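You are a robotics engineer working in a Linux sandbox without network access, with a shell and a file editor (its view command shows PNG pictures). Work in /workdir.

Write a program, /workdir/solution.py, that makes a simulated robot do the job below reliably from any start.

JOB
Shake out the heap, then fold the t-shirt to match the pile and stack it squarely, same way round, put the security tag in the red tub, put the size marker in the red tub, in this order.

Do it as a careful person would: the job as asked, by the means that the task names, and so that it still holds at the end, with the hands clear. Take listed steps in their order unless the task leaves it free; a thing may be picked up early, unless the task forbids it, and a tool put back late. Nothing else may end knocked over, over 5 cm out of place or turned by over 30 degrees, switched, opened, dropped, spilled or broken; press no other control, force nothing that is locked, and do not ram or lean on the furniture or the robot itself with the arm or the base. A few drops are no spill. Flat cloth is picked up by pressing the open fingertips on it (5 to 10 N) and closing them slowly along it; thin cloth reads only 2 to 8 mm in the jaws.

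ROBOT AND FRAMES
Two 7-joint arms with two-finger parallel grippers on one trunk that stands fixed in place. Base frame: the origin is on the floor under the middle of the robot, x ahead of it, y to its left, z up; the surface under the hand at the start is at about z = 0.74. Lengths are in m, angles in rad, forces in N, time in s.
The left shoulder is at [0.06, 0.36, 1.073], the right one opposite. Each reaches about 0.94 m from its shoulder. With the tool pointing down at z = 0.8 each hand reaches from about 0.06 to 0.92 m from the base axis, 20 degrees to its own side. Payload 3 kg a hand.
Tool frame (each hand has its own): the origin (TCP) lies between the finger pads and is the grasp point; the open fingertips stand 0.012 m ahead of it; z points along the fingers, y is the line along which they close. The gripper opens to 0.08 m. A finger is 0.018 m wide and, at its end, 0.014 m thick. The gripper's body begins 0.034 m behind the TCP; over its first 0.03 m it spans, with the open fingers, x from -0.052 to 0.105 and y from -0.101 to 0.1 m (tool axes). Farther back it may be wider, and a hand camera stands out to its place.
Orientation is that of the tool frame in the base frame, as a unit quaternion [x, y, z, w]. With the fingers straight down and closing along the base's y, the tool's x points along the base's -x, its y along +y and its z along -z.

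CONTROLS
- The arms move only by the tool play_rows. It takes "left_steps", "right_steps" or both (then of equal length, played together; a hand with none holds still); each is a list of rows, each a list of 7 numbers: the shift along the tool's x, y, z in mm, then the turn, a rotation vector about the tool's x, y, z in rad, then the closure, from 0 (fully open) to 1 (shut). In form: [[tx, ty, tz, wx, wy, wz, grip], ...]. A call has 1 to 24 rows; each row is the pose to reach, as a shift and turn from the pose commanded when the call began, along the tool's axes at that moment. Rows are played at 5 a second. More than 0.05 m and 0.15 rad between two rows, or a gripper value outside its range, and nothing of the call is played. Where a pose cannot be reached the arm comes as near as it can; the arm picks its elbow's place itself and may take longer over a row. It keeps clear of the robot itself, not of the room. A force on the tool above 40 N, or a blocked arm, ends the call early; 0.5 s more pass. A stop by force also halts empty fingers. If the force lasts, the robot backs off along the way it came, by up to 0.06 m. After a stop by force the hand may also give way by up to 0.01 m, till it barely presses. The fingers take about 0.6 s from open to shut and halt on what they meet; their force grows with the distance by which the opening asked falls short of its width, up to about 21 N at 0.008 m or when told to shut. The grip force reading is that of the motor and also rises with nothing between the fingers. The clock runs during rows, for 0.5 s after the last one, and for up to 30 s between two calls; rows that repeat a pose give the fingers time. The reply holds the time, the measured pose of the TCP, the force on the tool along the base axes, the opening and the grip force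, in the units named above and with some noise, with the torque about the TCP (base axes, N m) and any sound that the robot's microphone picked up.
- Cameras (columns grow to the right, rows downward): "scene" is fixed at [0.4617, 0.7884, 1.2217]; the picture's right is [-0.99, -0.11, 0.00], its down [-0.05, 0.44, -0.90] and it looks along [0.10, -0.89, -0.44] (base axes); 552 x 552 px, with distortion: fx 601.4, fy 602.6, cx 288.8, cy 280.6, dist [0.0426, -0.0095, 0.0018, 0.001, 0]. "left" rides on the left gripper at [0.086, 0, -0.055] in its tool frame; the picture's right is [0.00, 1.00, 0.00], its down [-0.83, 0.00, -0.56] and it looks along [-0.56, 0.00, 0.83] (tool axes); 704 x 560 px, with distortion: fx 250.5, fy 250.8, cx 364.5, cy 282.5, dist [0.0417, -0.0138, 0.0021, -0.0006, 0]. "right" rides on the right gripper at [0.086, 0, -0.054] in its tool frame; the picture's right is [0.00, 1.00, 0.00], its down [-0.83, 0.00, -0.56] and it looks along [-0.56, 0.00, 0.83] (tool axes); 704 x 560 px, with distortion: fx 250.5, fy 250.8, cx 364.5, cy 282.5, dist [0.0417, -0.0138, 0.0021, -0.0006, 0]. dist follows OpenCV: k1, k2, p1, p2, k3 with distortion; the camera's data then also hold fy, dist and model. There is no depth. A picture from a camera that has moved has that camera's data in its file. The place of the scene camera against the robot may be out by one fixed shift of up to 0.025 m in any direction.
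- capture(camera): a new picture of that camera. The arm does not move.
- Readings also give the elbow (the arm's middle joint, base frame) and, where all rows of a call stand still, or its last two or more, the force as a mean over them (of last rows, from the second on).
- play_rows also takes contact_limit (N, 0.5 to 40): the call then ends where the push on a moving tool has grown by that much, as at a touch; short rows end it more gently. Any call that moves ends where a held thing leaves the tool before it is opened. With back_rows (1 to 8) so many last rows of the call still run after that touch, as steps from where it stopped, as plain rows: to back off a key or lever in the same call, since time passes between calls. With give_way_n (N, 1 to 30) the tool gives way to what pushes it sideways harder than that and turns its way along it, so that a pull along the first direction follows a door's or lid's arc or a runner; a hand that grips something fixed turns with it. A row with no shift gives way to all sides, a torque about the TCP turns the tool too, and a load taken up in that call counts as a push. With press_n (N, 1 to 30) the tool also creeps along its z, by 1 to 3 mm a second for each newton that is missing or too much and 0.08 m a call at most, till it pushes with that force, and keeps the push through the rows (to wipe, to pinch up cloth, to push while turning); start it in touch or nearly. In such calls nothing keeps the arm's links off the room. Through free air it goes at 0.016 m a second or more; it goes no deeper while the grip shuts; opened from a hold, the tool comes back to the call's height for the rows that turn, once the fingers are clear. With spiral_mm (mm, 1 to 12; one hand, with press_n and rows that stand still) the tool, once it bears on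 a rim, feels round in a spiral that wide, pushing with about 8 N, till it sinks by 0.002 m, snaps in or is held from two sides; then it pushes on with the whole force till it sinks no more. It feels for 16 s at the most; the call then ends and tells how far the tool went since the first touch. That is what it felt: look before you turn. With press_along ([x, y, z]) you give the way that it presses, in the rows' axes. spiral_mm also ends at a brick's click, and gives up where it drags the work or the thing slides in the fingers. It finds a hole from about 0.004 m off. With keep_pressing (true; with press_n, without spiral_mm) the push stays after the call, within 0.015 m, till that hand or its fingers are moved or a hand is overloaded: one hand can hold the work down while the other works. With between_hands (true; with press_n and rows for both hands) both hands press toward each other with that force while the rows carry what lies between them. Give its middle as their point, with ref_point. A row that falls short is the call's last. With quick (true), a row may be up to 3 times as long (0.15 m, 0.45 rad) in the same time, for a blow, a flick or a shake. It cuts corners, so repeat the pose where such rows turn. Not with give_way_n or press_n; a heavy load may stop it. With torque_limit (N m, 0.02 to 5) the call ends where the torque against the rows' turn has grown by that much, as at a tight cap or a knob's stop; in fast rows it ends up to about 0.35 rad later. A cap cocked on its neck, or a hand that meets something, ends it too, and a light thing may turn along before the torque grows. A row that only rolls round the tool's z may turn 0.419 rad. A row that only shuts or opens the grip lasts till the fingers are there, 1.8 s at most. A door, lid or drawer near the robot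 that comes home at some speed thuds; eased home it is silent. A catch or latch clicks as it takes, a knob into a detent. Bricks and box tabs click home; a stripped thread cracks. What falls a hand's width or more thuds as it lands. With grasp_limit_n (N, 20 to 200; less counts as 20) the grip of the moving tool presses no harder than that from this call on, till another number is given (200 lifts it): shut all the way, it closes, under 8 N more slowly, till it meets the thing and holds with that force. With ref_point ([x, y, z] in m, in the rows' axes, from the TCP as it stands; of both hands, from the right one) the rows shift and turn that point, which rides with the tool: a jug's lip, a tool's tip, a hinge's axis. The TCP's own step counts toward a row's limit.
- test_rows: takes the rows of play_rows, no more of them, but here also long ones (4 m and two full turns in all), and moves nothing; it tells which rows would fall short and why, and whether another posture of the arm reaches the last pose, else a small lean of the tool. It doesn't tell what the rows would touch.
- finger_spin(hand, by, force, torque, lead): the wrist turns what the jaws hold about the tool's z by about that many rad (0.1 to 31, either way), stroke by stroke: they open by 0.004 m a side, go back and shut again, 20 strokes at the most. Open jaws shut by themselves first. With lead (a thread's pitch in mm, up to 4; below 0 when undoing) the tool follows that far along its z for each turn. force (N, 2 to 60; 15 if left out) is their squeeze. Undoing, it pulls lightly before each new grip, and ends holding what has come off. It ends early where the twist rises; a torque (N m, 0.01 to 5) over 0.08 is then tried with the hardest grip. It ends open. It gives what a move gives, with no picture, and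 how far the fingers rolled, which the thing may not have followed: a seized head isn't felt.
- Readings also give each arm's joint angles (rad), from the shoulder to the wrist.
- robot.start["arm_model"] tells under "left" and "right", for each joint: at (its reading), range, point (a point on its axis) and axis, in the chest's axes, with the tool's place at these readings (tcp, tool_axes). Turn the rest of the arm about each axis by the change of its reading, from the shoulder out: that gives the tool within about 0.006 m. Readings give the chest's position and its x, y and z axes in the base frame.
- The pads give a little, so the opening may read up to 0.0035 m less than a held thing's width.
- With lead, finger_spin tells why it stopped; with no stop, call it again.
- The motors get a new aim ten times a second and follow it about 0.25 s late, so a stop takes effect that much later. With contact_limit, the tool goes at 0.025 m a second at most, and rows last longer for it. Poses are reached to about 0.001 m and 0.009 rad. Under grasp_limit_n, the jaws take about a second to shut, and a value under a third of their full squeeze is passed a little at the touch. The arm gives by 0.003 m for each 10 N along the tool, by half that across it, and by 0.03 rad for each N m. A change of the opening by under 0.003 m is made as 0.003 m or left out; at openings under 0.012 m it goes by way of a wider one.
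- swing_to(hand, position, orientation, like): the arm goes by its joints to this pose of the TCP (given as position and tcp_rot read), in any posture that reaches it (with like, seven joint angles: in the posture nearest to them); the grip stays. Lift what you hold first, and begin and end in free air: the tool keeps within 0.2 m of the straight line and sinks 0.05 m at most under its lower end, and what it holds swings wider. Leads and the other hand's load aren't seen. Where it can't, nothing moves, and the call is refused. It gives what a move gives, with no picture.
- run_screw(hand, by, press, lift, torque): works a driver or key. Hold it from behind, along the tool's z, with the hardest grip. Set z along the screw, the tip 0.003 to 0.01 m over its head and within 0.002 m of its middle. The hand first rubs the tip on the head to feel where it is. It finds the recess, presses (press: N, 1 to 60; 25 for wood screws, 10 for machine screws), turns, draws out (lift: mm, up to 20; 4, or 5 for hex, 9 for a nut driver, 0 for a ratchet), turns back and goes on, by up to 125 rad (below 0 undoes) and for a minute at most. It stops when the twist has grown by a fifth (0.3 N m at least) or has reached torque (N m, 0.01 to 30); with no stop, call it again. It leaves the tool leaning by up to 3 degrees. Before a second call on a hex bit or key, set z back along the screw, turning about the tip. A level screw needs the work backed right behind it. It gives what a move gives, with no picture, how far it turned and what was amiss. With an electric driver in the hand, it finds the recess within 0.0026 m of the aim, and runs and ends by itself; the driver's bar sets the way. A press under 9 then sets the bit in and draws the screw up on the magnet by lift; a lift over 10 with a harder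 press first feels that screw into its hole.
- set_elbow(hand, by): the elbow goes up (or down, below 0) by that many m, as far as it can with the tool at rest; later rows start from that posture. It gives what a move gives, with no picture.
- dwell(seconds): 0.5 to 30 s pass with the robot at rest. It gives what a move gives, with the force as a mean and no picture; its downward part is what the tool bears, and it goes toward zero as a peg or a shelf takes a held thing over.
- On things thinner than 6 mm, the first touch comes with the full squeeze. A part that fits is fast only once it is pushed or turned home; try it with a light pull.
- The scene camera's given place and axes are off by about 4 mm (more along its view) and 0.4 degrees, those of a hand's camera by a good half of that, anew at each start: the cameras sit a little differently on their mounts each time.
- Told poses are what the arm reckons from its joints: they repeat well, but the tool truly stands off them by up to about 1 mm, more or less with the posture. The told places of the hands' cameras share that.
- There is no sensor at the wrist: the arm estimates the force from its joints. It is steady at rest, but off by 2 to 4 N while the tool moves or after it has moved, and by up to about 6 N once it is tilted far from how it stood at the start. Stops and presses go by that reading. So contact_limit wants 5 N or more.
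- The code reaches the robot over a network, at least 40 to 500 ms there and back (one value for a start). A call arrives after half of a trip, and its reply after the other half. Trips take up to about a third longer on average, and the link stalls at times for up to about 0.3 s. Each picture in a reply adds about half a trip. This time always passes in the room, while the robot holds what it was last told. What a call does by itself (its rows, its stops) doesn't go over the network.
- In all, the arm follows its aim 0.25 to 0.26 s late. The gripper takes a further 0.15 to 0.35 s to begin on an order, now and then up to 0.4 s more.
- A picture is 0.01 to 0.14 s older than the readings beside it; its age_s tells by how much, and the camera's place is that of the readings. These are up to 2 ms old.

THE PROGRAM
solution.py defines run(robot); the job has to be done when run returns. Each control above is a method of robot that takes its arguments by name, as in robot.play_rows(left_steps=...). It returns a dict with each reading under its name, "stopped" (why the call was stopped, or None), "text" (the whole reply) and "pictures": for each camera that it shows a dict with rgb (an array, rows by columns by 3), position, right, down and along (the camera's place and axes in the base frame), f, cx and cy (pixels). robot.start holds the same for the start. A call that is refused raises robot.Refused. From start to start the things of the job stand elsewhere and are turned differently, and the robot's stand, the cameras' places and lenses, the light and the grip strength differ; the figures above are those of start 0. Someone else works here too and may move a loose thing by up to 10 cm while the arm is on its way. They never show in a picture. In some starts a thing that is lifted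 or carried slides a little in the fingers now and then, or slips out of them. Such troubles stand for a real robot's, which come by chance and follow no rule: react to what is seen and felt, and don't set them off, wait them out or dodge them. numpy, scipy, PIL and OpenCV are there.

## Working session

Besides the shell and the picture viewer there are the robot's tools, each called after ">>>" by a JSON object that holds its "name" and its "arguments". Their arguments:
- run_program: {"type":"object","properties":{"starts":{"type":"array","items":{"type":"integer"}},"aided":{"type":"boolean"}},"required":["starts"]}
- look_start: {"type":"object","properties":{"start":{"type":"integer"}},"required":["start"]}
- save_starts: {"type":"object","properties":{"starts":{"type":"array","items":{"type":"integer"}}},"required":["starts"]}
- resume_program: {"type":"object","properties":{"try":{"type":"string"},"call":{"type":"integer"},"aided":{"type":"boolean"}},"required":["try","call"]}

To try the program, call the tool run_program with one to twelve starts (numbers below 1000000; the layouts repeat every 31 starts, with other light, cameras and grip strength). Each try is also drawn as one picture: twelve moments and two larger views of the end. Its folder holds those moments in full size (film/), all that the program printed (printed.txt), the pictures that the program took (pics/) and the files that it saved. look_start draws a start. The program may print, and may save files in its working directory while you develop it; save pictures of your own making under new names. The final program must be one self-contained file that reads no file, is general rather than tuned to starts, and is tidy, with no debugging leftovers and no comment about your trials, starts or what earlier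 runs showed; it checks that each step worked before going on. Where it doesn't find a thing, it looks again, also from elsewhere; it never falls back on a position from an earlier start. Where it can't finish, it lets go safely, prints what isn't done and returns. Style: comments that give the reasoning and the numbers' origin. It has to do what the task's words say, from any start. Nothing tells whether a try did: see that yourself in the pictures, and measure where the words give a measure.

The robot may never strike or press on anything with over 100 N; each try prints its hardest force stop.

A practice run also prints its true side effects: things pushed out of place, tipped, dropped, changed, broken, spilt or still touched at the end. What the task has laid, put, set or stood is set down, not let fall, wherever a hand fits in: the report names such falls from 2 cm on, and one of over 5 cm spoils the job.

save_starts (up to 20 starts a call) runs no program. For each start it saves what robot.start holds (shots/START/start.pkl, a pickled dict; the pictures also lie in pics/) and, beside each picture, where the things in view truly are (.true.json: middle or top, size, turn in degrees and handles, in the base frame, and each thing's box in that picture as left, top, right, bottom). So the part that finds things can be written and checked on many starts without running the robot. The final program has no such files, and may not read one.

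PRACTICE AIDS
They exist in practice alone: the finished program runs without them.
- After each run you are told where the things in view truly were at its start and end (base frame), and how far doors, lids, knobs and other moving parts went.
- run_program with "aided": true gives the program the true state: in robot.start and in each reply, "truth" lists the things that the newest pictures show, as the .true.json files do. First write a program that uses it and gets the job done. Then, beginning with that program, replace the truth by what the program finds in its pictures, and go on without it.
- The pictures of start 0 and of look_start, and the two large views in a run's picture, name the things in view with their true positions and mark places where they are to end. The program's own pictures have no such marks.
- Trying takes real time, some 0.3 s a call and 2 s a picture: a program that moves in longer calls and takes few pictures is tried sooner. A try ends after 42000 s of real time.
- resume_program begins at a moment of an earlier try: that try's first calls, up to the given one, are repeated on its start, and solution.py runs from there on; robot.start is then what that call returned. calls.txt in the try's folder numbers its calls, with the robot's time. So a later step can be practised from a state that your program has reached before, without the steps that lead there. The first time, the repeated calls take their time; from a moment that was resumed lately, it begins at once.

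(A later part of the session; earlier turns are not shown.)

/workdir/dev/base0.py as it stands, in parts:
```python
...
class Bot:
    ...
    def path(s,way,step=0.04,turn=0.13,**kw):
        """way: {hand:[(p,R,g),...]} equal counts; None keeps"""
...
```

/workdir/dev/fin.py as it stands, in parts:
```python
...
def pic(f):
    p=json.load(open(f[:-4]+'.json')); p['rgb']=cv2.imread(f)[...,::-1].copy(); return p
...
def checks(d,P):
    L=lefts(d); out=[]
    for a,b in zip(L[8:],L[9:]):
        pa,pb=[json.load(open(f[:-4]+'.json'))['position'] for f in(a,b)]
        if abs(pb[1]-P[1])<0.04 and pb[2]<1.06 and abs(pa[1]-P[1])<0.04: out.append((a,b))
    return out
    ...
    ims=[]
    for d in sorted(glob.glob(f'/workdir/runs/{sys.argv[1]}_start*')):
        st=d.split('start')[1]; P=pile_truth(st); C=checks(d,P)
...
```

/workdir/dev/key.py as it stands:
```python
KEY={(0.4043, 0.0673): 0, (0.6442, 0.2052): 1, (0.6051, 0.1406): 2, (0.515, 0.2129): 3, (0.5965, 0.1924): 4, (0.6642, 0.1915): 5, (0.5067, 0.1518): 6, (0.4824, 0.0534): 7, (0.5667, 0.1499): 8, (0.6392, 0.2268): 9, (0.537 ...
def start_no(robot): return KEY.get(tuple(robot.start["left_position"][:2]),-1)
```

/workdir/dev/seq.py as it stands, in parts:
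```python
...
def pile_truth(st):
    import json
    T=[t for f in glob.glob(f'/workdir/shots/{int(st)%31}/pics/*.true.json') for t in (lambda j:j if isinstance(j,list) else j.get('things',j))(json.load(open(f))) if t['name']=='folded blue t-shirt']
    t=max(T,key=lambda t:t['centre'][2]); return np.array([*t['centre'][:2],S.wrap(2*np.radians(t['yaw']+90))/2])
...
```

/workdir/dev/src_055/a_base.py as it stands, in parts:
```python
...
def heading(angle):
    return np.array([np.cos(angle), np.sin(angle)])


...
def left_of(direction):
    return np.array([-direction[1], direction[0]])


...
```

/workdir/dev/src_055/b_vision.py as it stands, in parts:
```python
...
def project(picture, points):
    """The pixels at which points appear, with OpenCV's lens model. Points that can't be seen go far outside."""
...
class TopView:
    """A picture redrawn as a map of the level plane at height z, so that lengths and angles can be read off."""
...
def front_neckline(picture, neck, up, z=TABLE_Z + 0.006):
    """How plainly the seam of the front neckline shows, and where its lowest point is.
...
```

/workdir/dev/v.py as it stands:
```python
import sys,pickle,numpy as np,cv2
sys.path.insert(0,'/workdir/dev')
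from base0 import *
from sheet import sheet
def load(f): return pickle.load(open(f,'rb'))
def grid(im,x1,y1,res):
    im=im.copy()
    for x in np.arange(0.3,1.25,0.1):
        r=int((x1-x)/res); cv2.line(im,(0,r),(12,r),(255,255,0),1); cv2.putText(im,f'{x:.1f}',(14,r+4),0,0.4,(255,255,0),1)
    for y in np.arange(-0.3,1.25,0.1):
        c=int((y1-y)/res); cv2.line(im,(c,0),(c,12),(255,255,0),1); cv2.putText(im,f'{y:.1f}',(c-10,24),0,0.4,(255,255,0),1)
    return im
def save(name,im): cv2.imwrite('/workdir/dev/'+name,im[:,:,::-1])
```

View /workdir/dev/o.png

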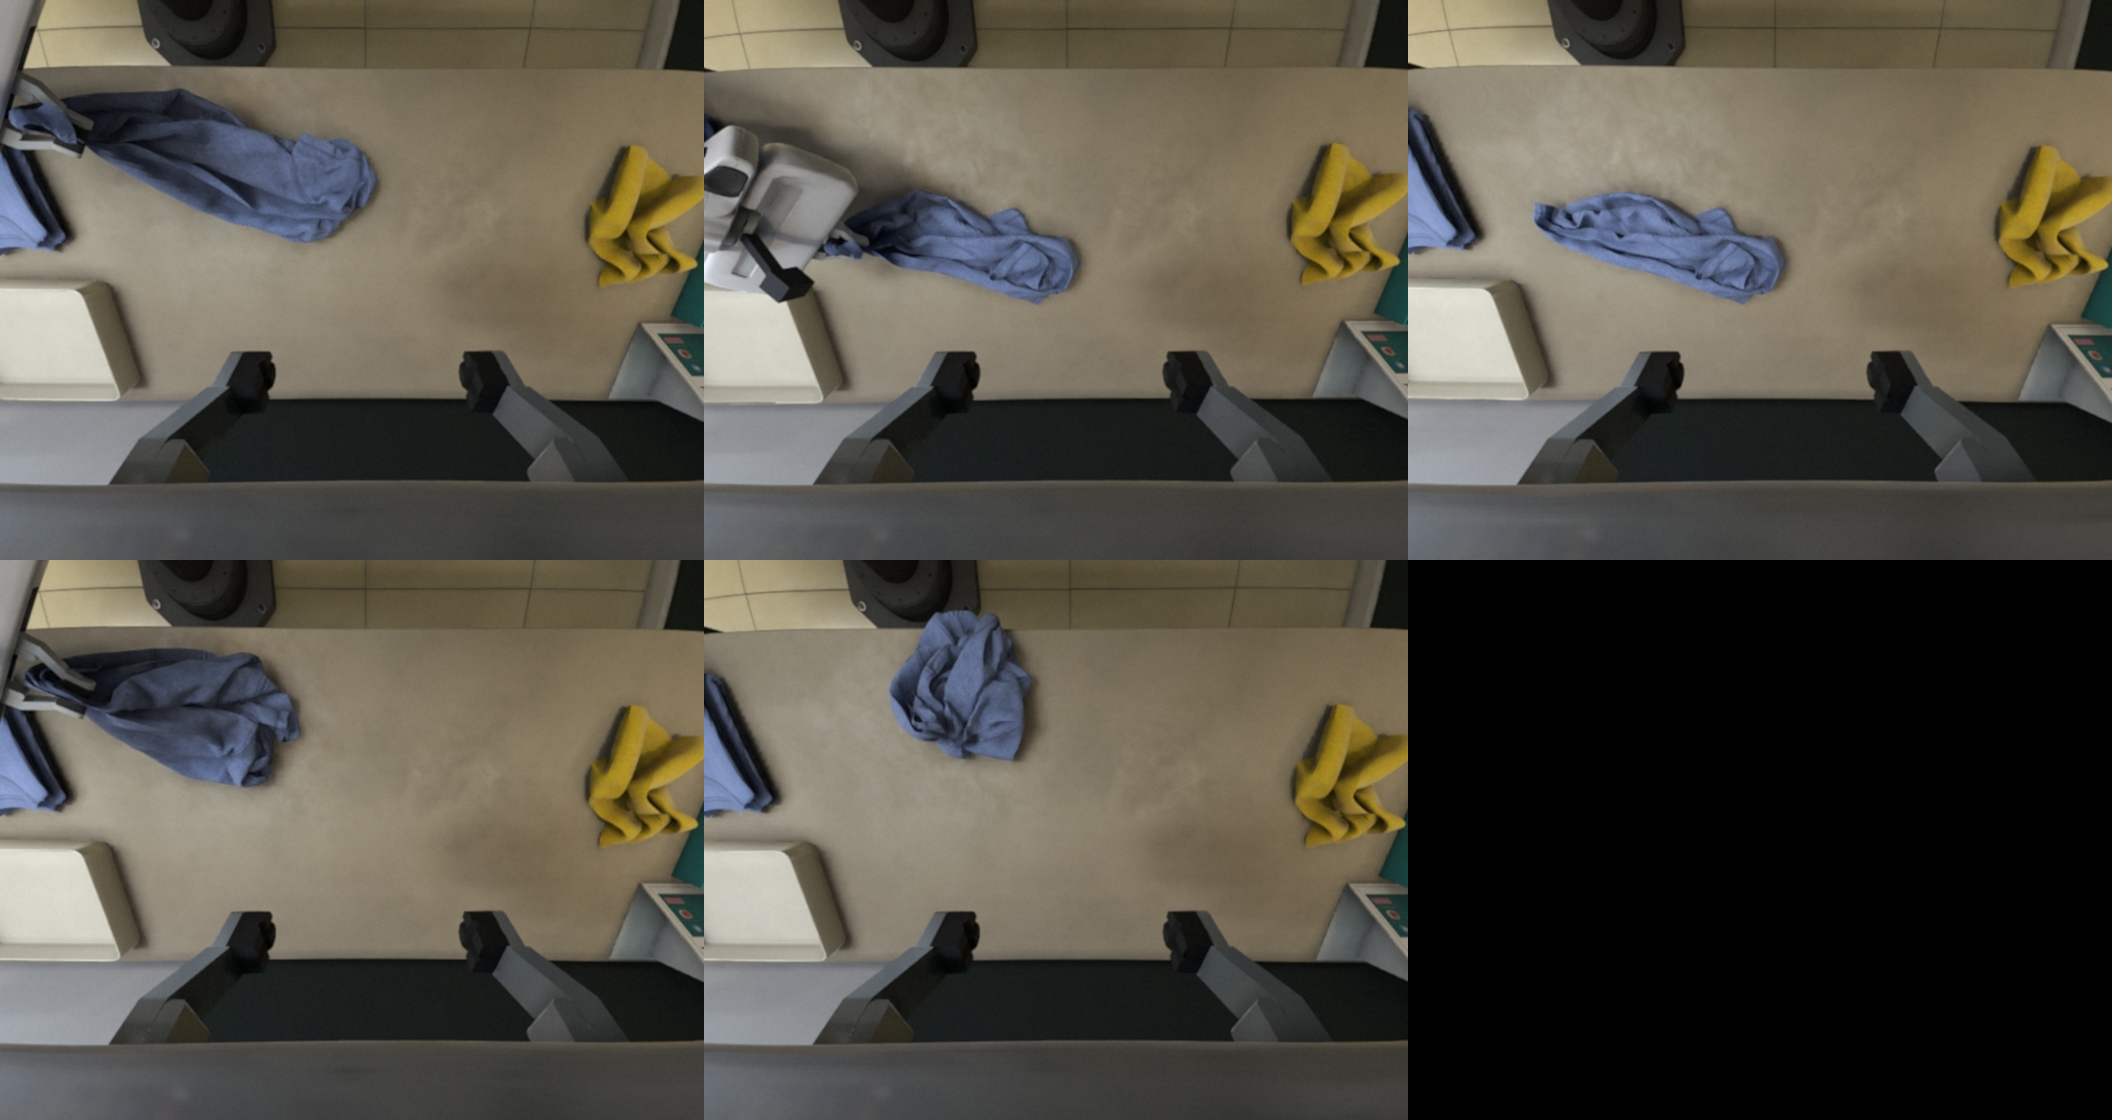

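```bash
cd /workdir; cat dev/pilemove.py | head -20; cat dev/land.py | head -30
```

```text
import sys,glob,re; sys.path.insert(0,'/workdir/dev'); sys.path.insert(0,'/workdir')
from seq import *
for run in sys.argv[1].split(','):
  for d in sorted(glob.glob(f'/workdir/runs/{run}_start*'),key=lambda d:int(d.split('start')[1])):
    st=d.split('start')[1]; out=''; last=None; word=''; seen=''
    L=[l.split('] ',1)[-1].split() for l in open(d+'/log.txt') if l.startswith('[')]
    for i,w in enumerate(L):
        if w[0]=='picture':
            t=[t for t in load(glob.glob(f'{d}/p{int(w[1]):02d}_*.pkl')[0])['truth'] if t['name']=='folded blue t-shirt' and t['centre'][2]>0.76]
            tag=w[1]+(L[i+1][0] if i+1<len(L) else '')
            if t:
                now=np.array([*np.array(t[0]['centre'][:2])*1000,t[0]['yaw']])
                if last is not None and abs(now-last).max()>1.5: out+=f' {seen}..{tag}:{(now-last).round()}'
                last=now; seen=tag
    print(f'{run}:{st}',out,'last',seen)
import sys,glob,re; sys.path.insert(0,'/workdir/dev'); sys.path.insert(0,'/workdir')
from seq import *
for run in sys.argv[1].split(','):
  for d in sorted(glob.glob(f'/workdir/runs/{run}_start*'),key=lambda d:int(d.split('start')[1])):
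    st=d.split('start')[1]; P=pile_truth(st); a=S.heading(P[2]); b=S.left_of(a); out=''
    for l in open(d+'/log.txt'):
        w=l.split('] ',1)[-1].split()
        if not w: continue
        if w[0]=='picture' and w[1].isdigit(): n=int(w[1])
        elif w[0]=='fit': size=w[-3]
        elif w[:2]==['packet','gaps']:
            T=[[t for t in load(glob.glob(f'{d}/p{k:02d}_*.pkl')[0])['truth'] if t['name']=='blue t-shirt'][0] for k in (n-2,n)]
            far=[np.sort(np.array(t['corners'])[:,0])[2:].mean()-edge for t in T]
            out=f'{run}:{st} size {size} far {far[0]*1000:.0f},{far[1]*1000:.0f} g {float(w[2])*1000:.0f},{float(w[3])*1000:.0f}'
        elif w[0]=='packet': edge=float(w[-1])
        elif w[0] in('hang','laid','end'):
            p=load(glob.glob(f'{d}/p{n:02d}_*.pkl')[0]); t=[t for t in p['truth'] if t['name']=='blue t-shirt']
            if not t: continue
            t=t[0]; loc=lambda q:np.array([(np.array(q[:2])-P[:2])@a,(np.array(q[:2])-P[:2])@b,q[2]-0.782])*1000
            call=int(re.search(r' c(\d+) ',l).group(1)); ml=[m for m in open(d+'/moves.txt') if m.startswith(f'{call-1} ')][0]; hand=loc(np.mean([eval(x) for x in re.findall(r' n\d+ (\[[^]]*\])',ml)],0)); C=np.array([loc(q) for q in t['corners']]); c=loc(t['centre'])
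            near=C[np.argsort(C[:,0])[:2]]; near=near[np.argsort(-near[:,1])]
            if w[0]=='hang': out+=f' | hang hand {hand[0]:.0f} c {c[0]:.0f},{c[1]:.0f} low {hand[2]-C[:,2].min():.0f}'
            elif w[0]=='laid': out+=f' | laid hand {hand[0]:.0f} c {c[0]:.0f} near {near[0,0]:.0f},{near[1,0]:.0f}'
            else:
                N=loc(t['neck']); print(out+f" | end c {c[0]:.0f},{c[1]:.0f} near {near[0,0]:.0f},{near[1,0]:.0f} neck {N[0]:.0f},{N[1]:.0f} len {N[0]-near[:,0].mean():.0f} sides {C[:,1].max():.0f},{C[:,1].min():.0f} top {t['top_z']*1000-782:.0f}")
```

```bash
cd /workdir/dev && cat > fin6.py <<'P'
from fin import *
for run in sys.argv[1].split(','):
  for d in sorted(glob.glob(f'/workdir/runs/{run}_start*')):
    st=d.split('start')[1]; P=pile_truth(st)
    C=[l.split() for l in open(d+'/calls.txt') if l.strip()]
    F=[x for x in sorted(glob.glob(d+'/pics/*.png'),key=lambda f:int(f.split('/')[-1].split('_')[0])) if '/000_' not in x]
    cap=[i for i,c in enumerate(C) if c[3]=='capture']
    for a,b in checks(d,P):
        k=F.index(a); i0,i1=cap[k-1],cap[k]
        T=[float(c[1]) for c in C[i0:i1]]
        fr,seam=S.front_neckline(pic(b),np.array(P[:2])+0.07*S.heading(P[2]),S.heading(P[2]),0.807); ast=seam-P[:2]-0.042*S.heading(P[2])
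        print(run,st,f"yaw {P[2]:5.2f} y {P[1]:5.2f} seam {ast@S.heading(P[2])*1e3:3.0f} {ast@S.left_of(S.heading(P[2]))*1e3:3.0f}",i1-i0,' '.join(f"{t:.1f}" for t in np.diff(T)[3:-4]))
P
python3 fin6.py 052,055
```

```text
052 310 yaw  0.14 y  0.09 seam   0  -2 17 2.4 3.0 3.6 5.7 2.1 5.4 1.5 2.7 1.5
052 312 yaw  0.03 y  0.02 seam  -3  -8 18 2.5 3.6 2.7 6.3 1.6 2.4 5.4 1.4 3.2 1.7
052 318 yaw  0.14 y  0.14 seam  -8  -2 17 2.3 2.8 2.8 5.2 1.9 5.4 1.4 2.5 1.4
052 318 yaw  0.14 y  0.14 seam  -6 -27 19 3.2 2.8 2.7 1.4 2.3 5.1 2.2 5.2 2.1 2.4 2.1
052 322 yaw -0.02 y  0.12 seam   1  -4 17 2.5 3.0 5.8 5.3 2.5 5.4 1.5 2.6 1.8
052 322 yaw -0.02 y  0.12 seam  -3   3 19 3.4 3.0 2.8 1.4 6.6 5.1 2.2 5.8 1.5 3.4 1.6
052 324 yaw  0.09 y -0.05 seam -16  10 20 2.5 2.8 2.1 1.1 2.2 5.4 1.5 2.0 5.8 1.2 3.1 2.2
052 327 yaw -0.07 y  0.16 seam  -4   4 17 2.6 3.5 2.3 4.9 2.2 5.2 1.3 2.4 1.3
052 328 yaw -0.10 y  0.18 seam  62  -3 17 2.3 2.8 3.1 4.8 2.1 5.6 1.7 2.6 1.6
052 328 yaw -0.10 y  0.18 seam   0   5 17 2.5 2.9 3.1 4.6 2.1 5.3 1.4 2.2 2.2
052 329 yaw  0.00 y  0.08 seam -21  14 19 2.6 3.0 2.5 1.3 2.4 5.5 2.2 5.5 1.5 2.5 1.6
052 332 yaw  0.05 y  0.16 seam   4   7 19 2.4 2.9 2.2 1.2 2.0 5.0 2.3 5.3 1.3 2.5 1.4
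052 333 yaw -0.07 y  0.00 seam  -2  12 18 1.8 2.8 2.8 5.4 1.1 2.0 5.2 1.3 2.4 1.4
052 337 yaw  0.14 y  0.21 seam   0  22 17 3.2 2.8 2.6 4.6 2.0 5.3 1.3 2.4 1.6
052 339 yaw  0.05 y  0.17 seam  -4  -7 17 2.5 2.5 1.8 4.9 2.0 5.3 1.3 2.5 1.4
055 373 yaw -0.10 y  0.08 seam   6  25 17 2.6 3.1 2.3 5.4 2.1 5.2 1.4 2.6 1.6
055 375 yaw  0.19 y  0.17 seam  18 -17 17 3.5 3.0 3.0 5.3 2.2 5.5 1.6 2.6 2.5
055 375 yaw  0.19 y  0.17 seam   8 -24 17 2.5 3.1 3.3 5.8 3.0 5.5 1.6 2.7 2.4
055 375 yaw  0.19 y  0.17 seam  37   1 17 2.5 3.1 3.6 5.3 2.3 5.4 1.6 2.7 2.6
055 375 yaw  0.19 y  0.17 seam  17 -10 17 2.5 3.1 3.3 5.1 2.3 5.7 1.5 2.8 1.6
055 379 yaw  0.14 y  0.04 seam  -4   5 18 3.4 3.1 2.8 5.7 1.3 2.5 5.8 1.6 2.9 1.7
055 381 yaw  0.10 y  0.19 seam -18   2 17 2.4 2.5 2.2 4.9 2.0 5.3 1.3 2.3 1.4
055 381 yaw  0.10 y  0.19 seam   4   2 17 2.4 2.8 2.9 4.7 1.9 5.2 1.3 2.3 2.1
055 381 yaw  0.10 y  0.19 seam  -4  -5 17 2.2 2.8 2.2 4.9 1.9 5.2 1.3 2.3 1.5
055 382 yaw  0.02 y  0.06 seam  -3   5 17 2.4 2.7 3.1 5.5 2.0 5.1 1.3 2.3 1.4
055 382 yaw  0.02 y  0.06 seam  -5  -7 18 2.3 2.8 3.2 5.4 0.8 2.1 5.4 1.2 2.4 1.3
055 385 yaw  0.10 y -0.07 seam  35  -9 18 2.5 3.0 3.9 5.6 1.9 2.3 5.5 1.6 2.6 1.6
055 385 yaw  0.10 y -0.07 seam   1  -9 18 2.1 3.0 3.3 6.0 1.8 2.3 5.6 1.5 2.7 1.6
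055 385 yaw  0.10 y -0.07 seam  -2  -5 18 2.7 2.8 3.5 6.0 2.0 2.2 6.2 1.7 2.6 1.7
055 387 yaw  0.09 y  0.15 seam  -5  19 21 2.5 2.9 2.6 1.5 2.3 1.3 2.3 5.3 2.1 5.7 1.4 2.3 1.5
055 388 yaw -0.05 y  0.16 seam  14  14 19 2.5 3.1 2.9 1.5 2.2 5.0 2.1 5.2 1.4 2.5 1.6
055 388 yaw -0.05 y  0.16 seam -10 -17 17 1.9 2.8 5.7 4.9 1.9 5.4 1.4 2.4 1.5
055 388 yaw -0.05 y  0.16 seam  -5   1 19 2.3 2.9 5.7 1.4 2.7 5.6 2.8 6.1 1.4 2.6 2.2
055 392 yaw  0.07 y  0.13 seam  17 -14 17 2.5 2.8 2.9 5.2 2.1 5.4 1.4 2.4 1.5
055 392 yaw  0.07 y  0.13 seam -20  -9 19 2.4 2.8 2.4 1.5 2.4 5.2 2.1 5.2 1.4 2.6 1.5
055 392 yaw  0.07 y  0.13 seam  -1  -7 17 2.3 2.9 3.4 5.0 2.1 5.4 1.4 2.5 2.2
055 393 yaw -0.02 y  0.15 seam   9   1 17 3.4 3.7 3.0 5.8 2.9 5.4 1.5 2.5 2.4
055 396 yaw -0.03 y  0.15 seam   7   0 17 2.5 3.1 3.4 5.2 2.4 5.4 1.6 2.5 1.8
055 398 yaw  0.02 y  0.04 seam  12 -29 18 2.1 2.8 5.8 5.8 1.0 2.2 5.3 1.5 2.7 1.6
055 398 yaw  0.02 y  0.04 seam   2 -17 18 2.5 3.0 2.7 6.3 1.8 2.2 5.4 1.5 2.5 1.6
```

```bash
cd /workdir/dev && ls ../runs | cut -c1-3 | uniq -c | tail -12 | tr '\n' ' '; python3 land.py 046,048,050,051 2>&1 | tail -45; python3 pilemove.py 046,048 | tail -30
```

```text
     12 044       9 045      12 046       8 047      12 048       6 049      12 050       5 051      12 052       2 053       4 054      12 055 046:147 size 0.24 far 165,179 g 4,5 | hang hand -153 c -155,4 low 180 | laid hand 43 c -22 near -110,-116 | end c -20,8 near -123,-117 neck 75,15 len 195 sides 94,-84 top 43
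046:147 size 0.235 far 167,177 g 10,9 | hang hand -148 c -145,-8 low 120 | laid hand 46 c -13 near -114,-110 | end c -6,-3 near -112,-108 neck 102,5 len 212 sides 94,-96 top 35
046:149 size 0.242 far 169,178 g 5,6 | hang hand -158 c -158,9 low 168 | laid hand 50 c -9 near -101,-110 | end c 4,16 near -82,-107 neck 118,-1 len 212 sides 125,-90 top 30
046:150 size 0.23 far 160,170 g 6,8 | hang hand -153 c -150,-4 low 179 | laid hand 40 c -25 near -123,-112 | end c -21,-6 near -123,-104 neck 90,3 len 203 sides 90,-98 top 33
046:150 size 0.23 far 160,172 g 4,8 | hang hand -145 c -144,2 low 137 | laid hand 48 c -15 near -94,-104 | end c -12,7 near -95,-104 neck 94,-12 len 193 sides 149,-98 top 33
Traceback (most recent call last):
  File "/workdir/dev/land.py", line 20, in <module>
    call=int(re.search(r' c(\d+) ',l).group(1)); ml=[m for m in open(d+'/moves.txt') if m.startswith(f'{call-1} ')][0]; hand=loc(np.mean([eval(x) for x in re.findall(r' n\d+ (\[[^]]*\])',ml)],0)); C=np.array([loc(q) for q in t['corners']]); c=loc(t['centre'])
             ^^^^^^^^^^^^^^^^^^^^^^^^^^^^^^
AttributeError: 'NoneType' object has no attribute 'group'
046:147  53hang..54laid:[9. 0. 0.] 54laid..55wiped:[2. 0. 1.] last 64place
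046:149  last 38seams
046:150  20hang..21laid:[6. 0. 2.] 52hang..53laid:[ 8. -1.  2.] last 59pinch
046:151  31hang..32laid:[ 8.  1. -1.] 32laid..33wiped:[2. 1. 0.] last 37pinch
046:152  19hang..20laid:[6. 0. 2.] last 36
046:154  35hang..36laid:[ 5.  1. -1.] last 45pick
046:156  19hang..20laid:[ 7. -1.  2.] 49hang..50laid:[8. 0. 2.] last 63pick
046:157  33hang..34laid:[10.  0.  1.] last 50
046:158  last 36stack
046:159  50hang..51laid:[5. 0. 1.] last 67
046:168  21hang..22laid:[7. 1. 0.] last 41pinch
046:174  20hang..21laid:[8. 0. 1.] last 37
048:180  last 37
048:181  last 36
048:183  last 35
048:185  last 35
048:187  last 36
048:189  last 40place
048:190  last 37
048:191  last 36
048:192  last 36
048:195  last 37
048:197  last 35
048:199  last 37
```

```bash
cd /workdir/dev && cat seq.py | head -30; sed -i "s/        if not w: continue/        if not w or not l.startswith('['): continue/" land.py; python3 - <<'P'
import re
s=open('/workdir/dev/land.py').read()
s=s.replace("elif w[0] in('hang','laid','end'):","elif w[0] in('hang','laid','end') and ' c' in l:")
open('/workdir/dev/land.py','w').write(s)
P
python3 land.py 048 2>&1 | tail -15; cat > hangs.py <<'P'
import sys,glob,re; sys.path.insert(0,'/workdir/dev'); sys.path.insert(0,'/workdir')
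from seq import *
ims=[]
for d in sorted(glob.glob(f'/workdir/runs/{sys.argv[1]}_start*'))[:int(sys.argv[2])]:
    st=d.split('start')[1]; P=pile_truth(st)
    for l in open(d+'/log.txt'):
        w=l.split('] ',1)[-1].split()
        if not w: continue
        if w[0]=='picture' and w[1].isdigit(): n=int(w[1])
        elif w[0] in('hang','laid'):
            p=load(glob.glob(f'{d}/p{n:02d}_*.pkl')[0]); u,v=S.project(p,np.array([P[0]-0.04,P[1],0.87])).astype(int)
            im=cv2.getRectSubPix(p['rgb'],(330,300),(int(u),int(v))); cv2.putText(im,st,(4,16),0,0.5,(255,255,255),1); ims.append(im)
while len(ims)%6: ims.append(ims[0]*0)
save('o.png',np.vstack([np.hstack(ims[k:k+6]) for k in range(0,len(ims),6)]))
P
python3 hangs.py 048 12
```

```text
import sys,glob,re; sys.path.insert(0,'/workdir/dev'); sys.path.insert(0,'/workdir')
from v import load,save
import numpy as np,cv2,solution as S
# seq.py run:start[:first] ... : every picture as a 330 px tile (top views for the left camera, shirt-centred crops for the scene)
COL=[(255,0,0),(255,128,0),(0,255,0),(0,255,255),(255,255,0)]
def tile(f,pile):
    p=load(f); t=[t for t in (p.get('truth') or []) if t['name']=='blue t-shirt']; N=330
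    if 'scene' in f or 'right' in f:
        c=np.array([*pile[:2],0.88 if t and t[0]['top_z']>0.9 else 0.78]); uv=S.project(p,c); h=int(p['f']*(0.21 if c[2]>0.8 else 0.17)/np.linalg.norm(c-p['position']))
        im=cv2.resize(cv2.getRectSubPix(p['rgb'],(2*h,2*h),tuple(map(float,uv))),(N,N),interpolation=cv2.INTER_CUBIC)
    else:
        onpile=abs(p['position'][1]-pile[1])<0.1
        c,half,z=(pile[:2],0.165,0.797) if onpile else ((0.63,0.5),0.265,0.745)
        v=S.TopView(p,np.array(c),(half,half),z,2*half/N); im=v.rgb.astype(np.uint8).copy()[:N,:N].copy()
        px=lambda q:tuple(int(k) for k in ((np.array(q[:2])-v.xy[0,0])/v.cell)[::-1])
        if onpile:
            a=S.heading(pile[2]); b=S.left_of(a)
            cv2.polylines(im,[np.array([px(pile[:2]+i*0.1145*a+j*0.0945*b) for i,j in((-1,-1),(-1,1),(1,1),(1,-1))])],True,(255,255,255),1)
            if t: cv2.polylines(im,[np.array([px(q) for q in t[0]['corners']])],True,(255,0,0),1)
        if t:
            for k,q in enumerate(t[0]['own_corners']+[t[0]['neck']]): cv2.circle(im,px(q),3,COL[k],-1)
        im=im[::-1,::-1].copy()
    cv2.putText(im,f.split('/')[-2].replace('_start',':')+' '+f.split('/')[-1][:3],(3,14),0,0.45,(0,0,0),1); return im
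def pile_truth(st):
    import json
    T=[t for f in glob.glob(f'/workdir/shots/{int(st)%31}/pics/*.true.json') for t in (lambda j:j if isinstance(j,list) else j.get('things',j))(json.load(open(f))) if t['name']=='folded blue t-shirt']
    t=max(T,key=lambda t:t['centre'][2]); return np.array([*t['centre'][:2],S.wrap(2*np.radians(t['yaw']+90))/2])
if __name__=='__main__':
    cols=int(sys.argv[1]); ims=[]
    for s in sys.argv[2:]:
048:180 size 0.236 far 169,174 g 9,6 | hang hand -159 c -158,-4 low 176 | laid hand 42 c -16 near -110,-115 | end c -10,-2 near -110,-115 neck 104,9 len 217 sides 81,-90 top 37
048:181 size 0.231 far 161,166 g 8,8 | hang hand -154 c -152,5 low 174 | laid hand 42 c -14 near -107,-102 | end c -6,7 near -105,-102 neck 110,2 len 213 sides 107,-95 top 29
048:183 size 0.235 far 163,169 g 9,8 | hang hand -152 c -150,2 low 178 | laid hand 40 c -16 near -105,-108 | end c -8,0 near -110,-108 neck 108,4 len 217 sides 73,-78 top 37
048:185 size 0.229 far 160,167 g 8,8 | hang hand -152 c -151,3 low 176 | laid hand 45 c -10 near -94,-104 | end c 1,2 near -87,-99 neck 114,-12 len 207 sides 97,-89 top 34
048:187 size 0.229 far 157,161 g 9,8 | hang hand -145 c -147,-0 low 175 | laid hand 42 c -10 near -97,-100 | end c 3,4 near -86,-96 neck 113,15 len 204 sides 111,-98 top 38
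048:189 size 0.234 far 160,170 g 9,6 | hang hand -151 c -152,3 low 175 | laid hand 40 c -15 near -112,-111 | end c -9,5 near -113,-109 neck 103,15 len 214 sides 99,-89 top 31
048:190 size 0.224 far 150,162 g 10,5 | hang hand -141 c -135,5 low 167 | laid hand 37 c -10 near -96,-102 | end c -1,11 near -90,-104 neck 109,5 len 207 sides 109,-76 top 36
048:191 size 0.235 far 157,176 g 9,6 | hang hand -151 c -150,-6 low 188 | laid hand 40 c -28 near -125,-118 | end c -24,-2 near -126,-118 neck 84,9 len 206 sides 74,-93 top 41
048:192 size 0.231 far 155,180 g 8,5 | hang hand -143 c -142,-1 low 178 | laid hand 38 c -21 near -121,-113 | end c -17,-1 near -122,-114 neck 80,19 len 198 sides 93,-86 top 39
048:195 size 0.238 far 164,169 g 9,8 | hang hand -154 c -154,4 low 173 | laid hand 41 c -14 near -104,-111 | end c -8,4 near -103,-112 neck 100,-1 len 208 sides 90,-84 top 36
048:197 size 0.224 far 155,163 g 11,5 | hang hand -146 c -145,0 low 153 | laid hand 40 c -11 near -106,-86 | end c 1,5 near -99,-92 neck 105,6 len 200 sides 91,-92 top 34
048:199 size 0.232 far 160,164 g 8,4 | hang hand -155 c -149,-5 low 172 | laid hand 39 c -13 near -102,-105 | end c -6,-0 near -106,-105 neck 105,3 len 210 sides 83,-82 top 37
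```

View /workdir/dev/o.png

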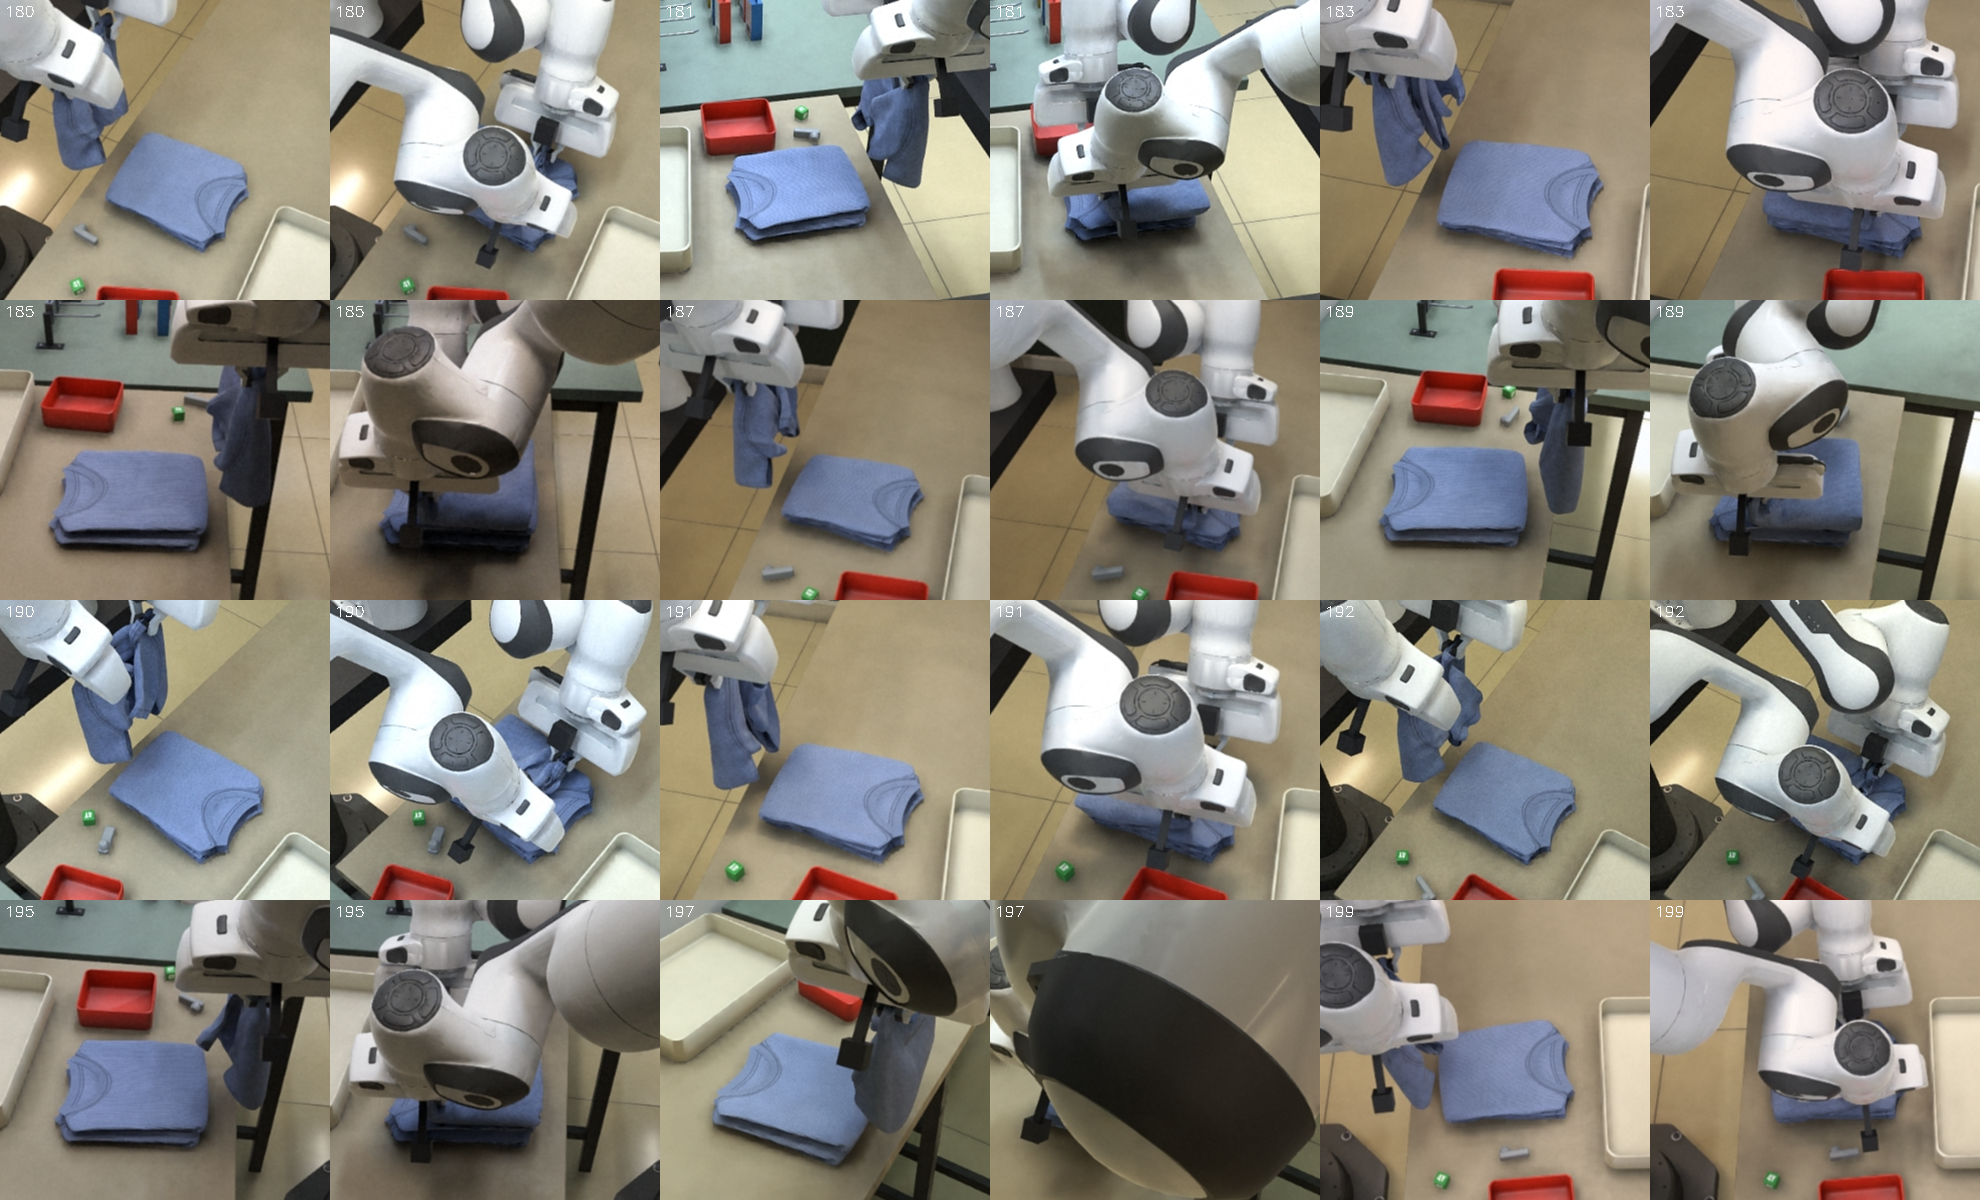

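```bash
cd /workdir/dev && cat > grips.py <<'P'
import sys,glob,re; sys.path.insert(0,'/workdir/dev'); sys.path.insert(0,'/workdir')
from seq import *
def grips(runs):
  for run in runs.split(','):
   for d in sorted(glob.glob(f'/workdir/runs/{run}_start*')):
    for l in open(d+'/log.txt'):
        w=l.split('] ',1)[-1].split()
        if not w: continue
        if w[0]=='picture' and w[1].isdigit(): n=int(w[1])
        elif w[:2]==['packet','gaps']: yield d.split('start')[1],d,n,edge,load(glob.glob(f'{d}/p{n:02d}_*.pkl')[0])
        elif w[0]=='packet': edge=float(w[-1])
if __name__=='__main__':
    ims=[]
    for st,d,n,edge,p in grips(sys.argv[1]):
        t=[t for t in p['truth'] if t['name']=='blue t-shirt'][0]
        a=cv2.resize(p['rgb'],(377,300),interpolation=cv2.INTER_AREA); cv2.putText(a,st,(4,16),0,0.5,(255,255,255),1)
        v=S.TopView(p,np.array([edge+0.11,0.46]),(0.15,0.14),0.75,0.001); im=v.rgb.astype(np.uint8)[:300,:280].copy()
        cv2.polylines(im,[np.array([((np.array(q[:2])-v.xy[0,0])/v.cell)[::-1] for q in t['corners']]).astype(np.int32)],True,(255,0,0),1)
        ims.append(np.hstack([a,im[::-1,::-1]])); print(st,np.round(p['position'],3),edge,np.round(p['state']['left_position'],3))
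    while len(ims)%3: ims.append(ims[0]*0)
    save('o.png',np.vstack([np.hstack(ims[k:k+3]) for k in range(0,len(ims),3)]))
P
python3 grips.py 048
```

```text
Traceback (most recent call last):
  File "/workdir/dev/grips.py", line 19, in <module>
    ims.append(np.hstack([a,im[::-1,::-1]])); print(st,np.round(p['position'],3),edge,np.round(p['state']['left_position'],3))
                                                                                               ~~~~~~~~~~^^^^^^^^^^^^^^^^^
KeyError: 'left_position'
```

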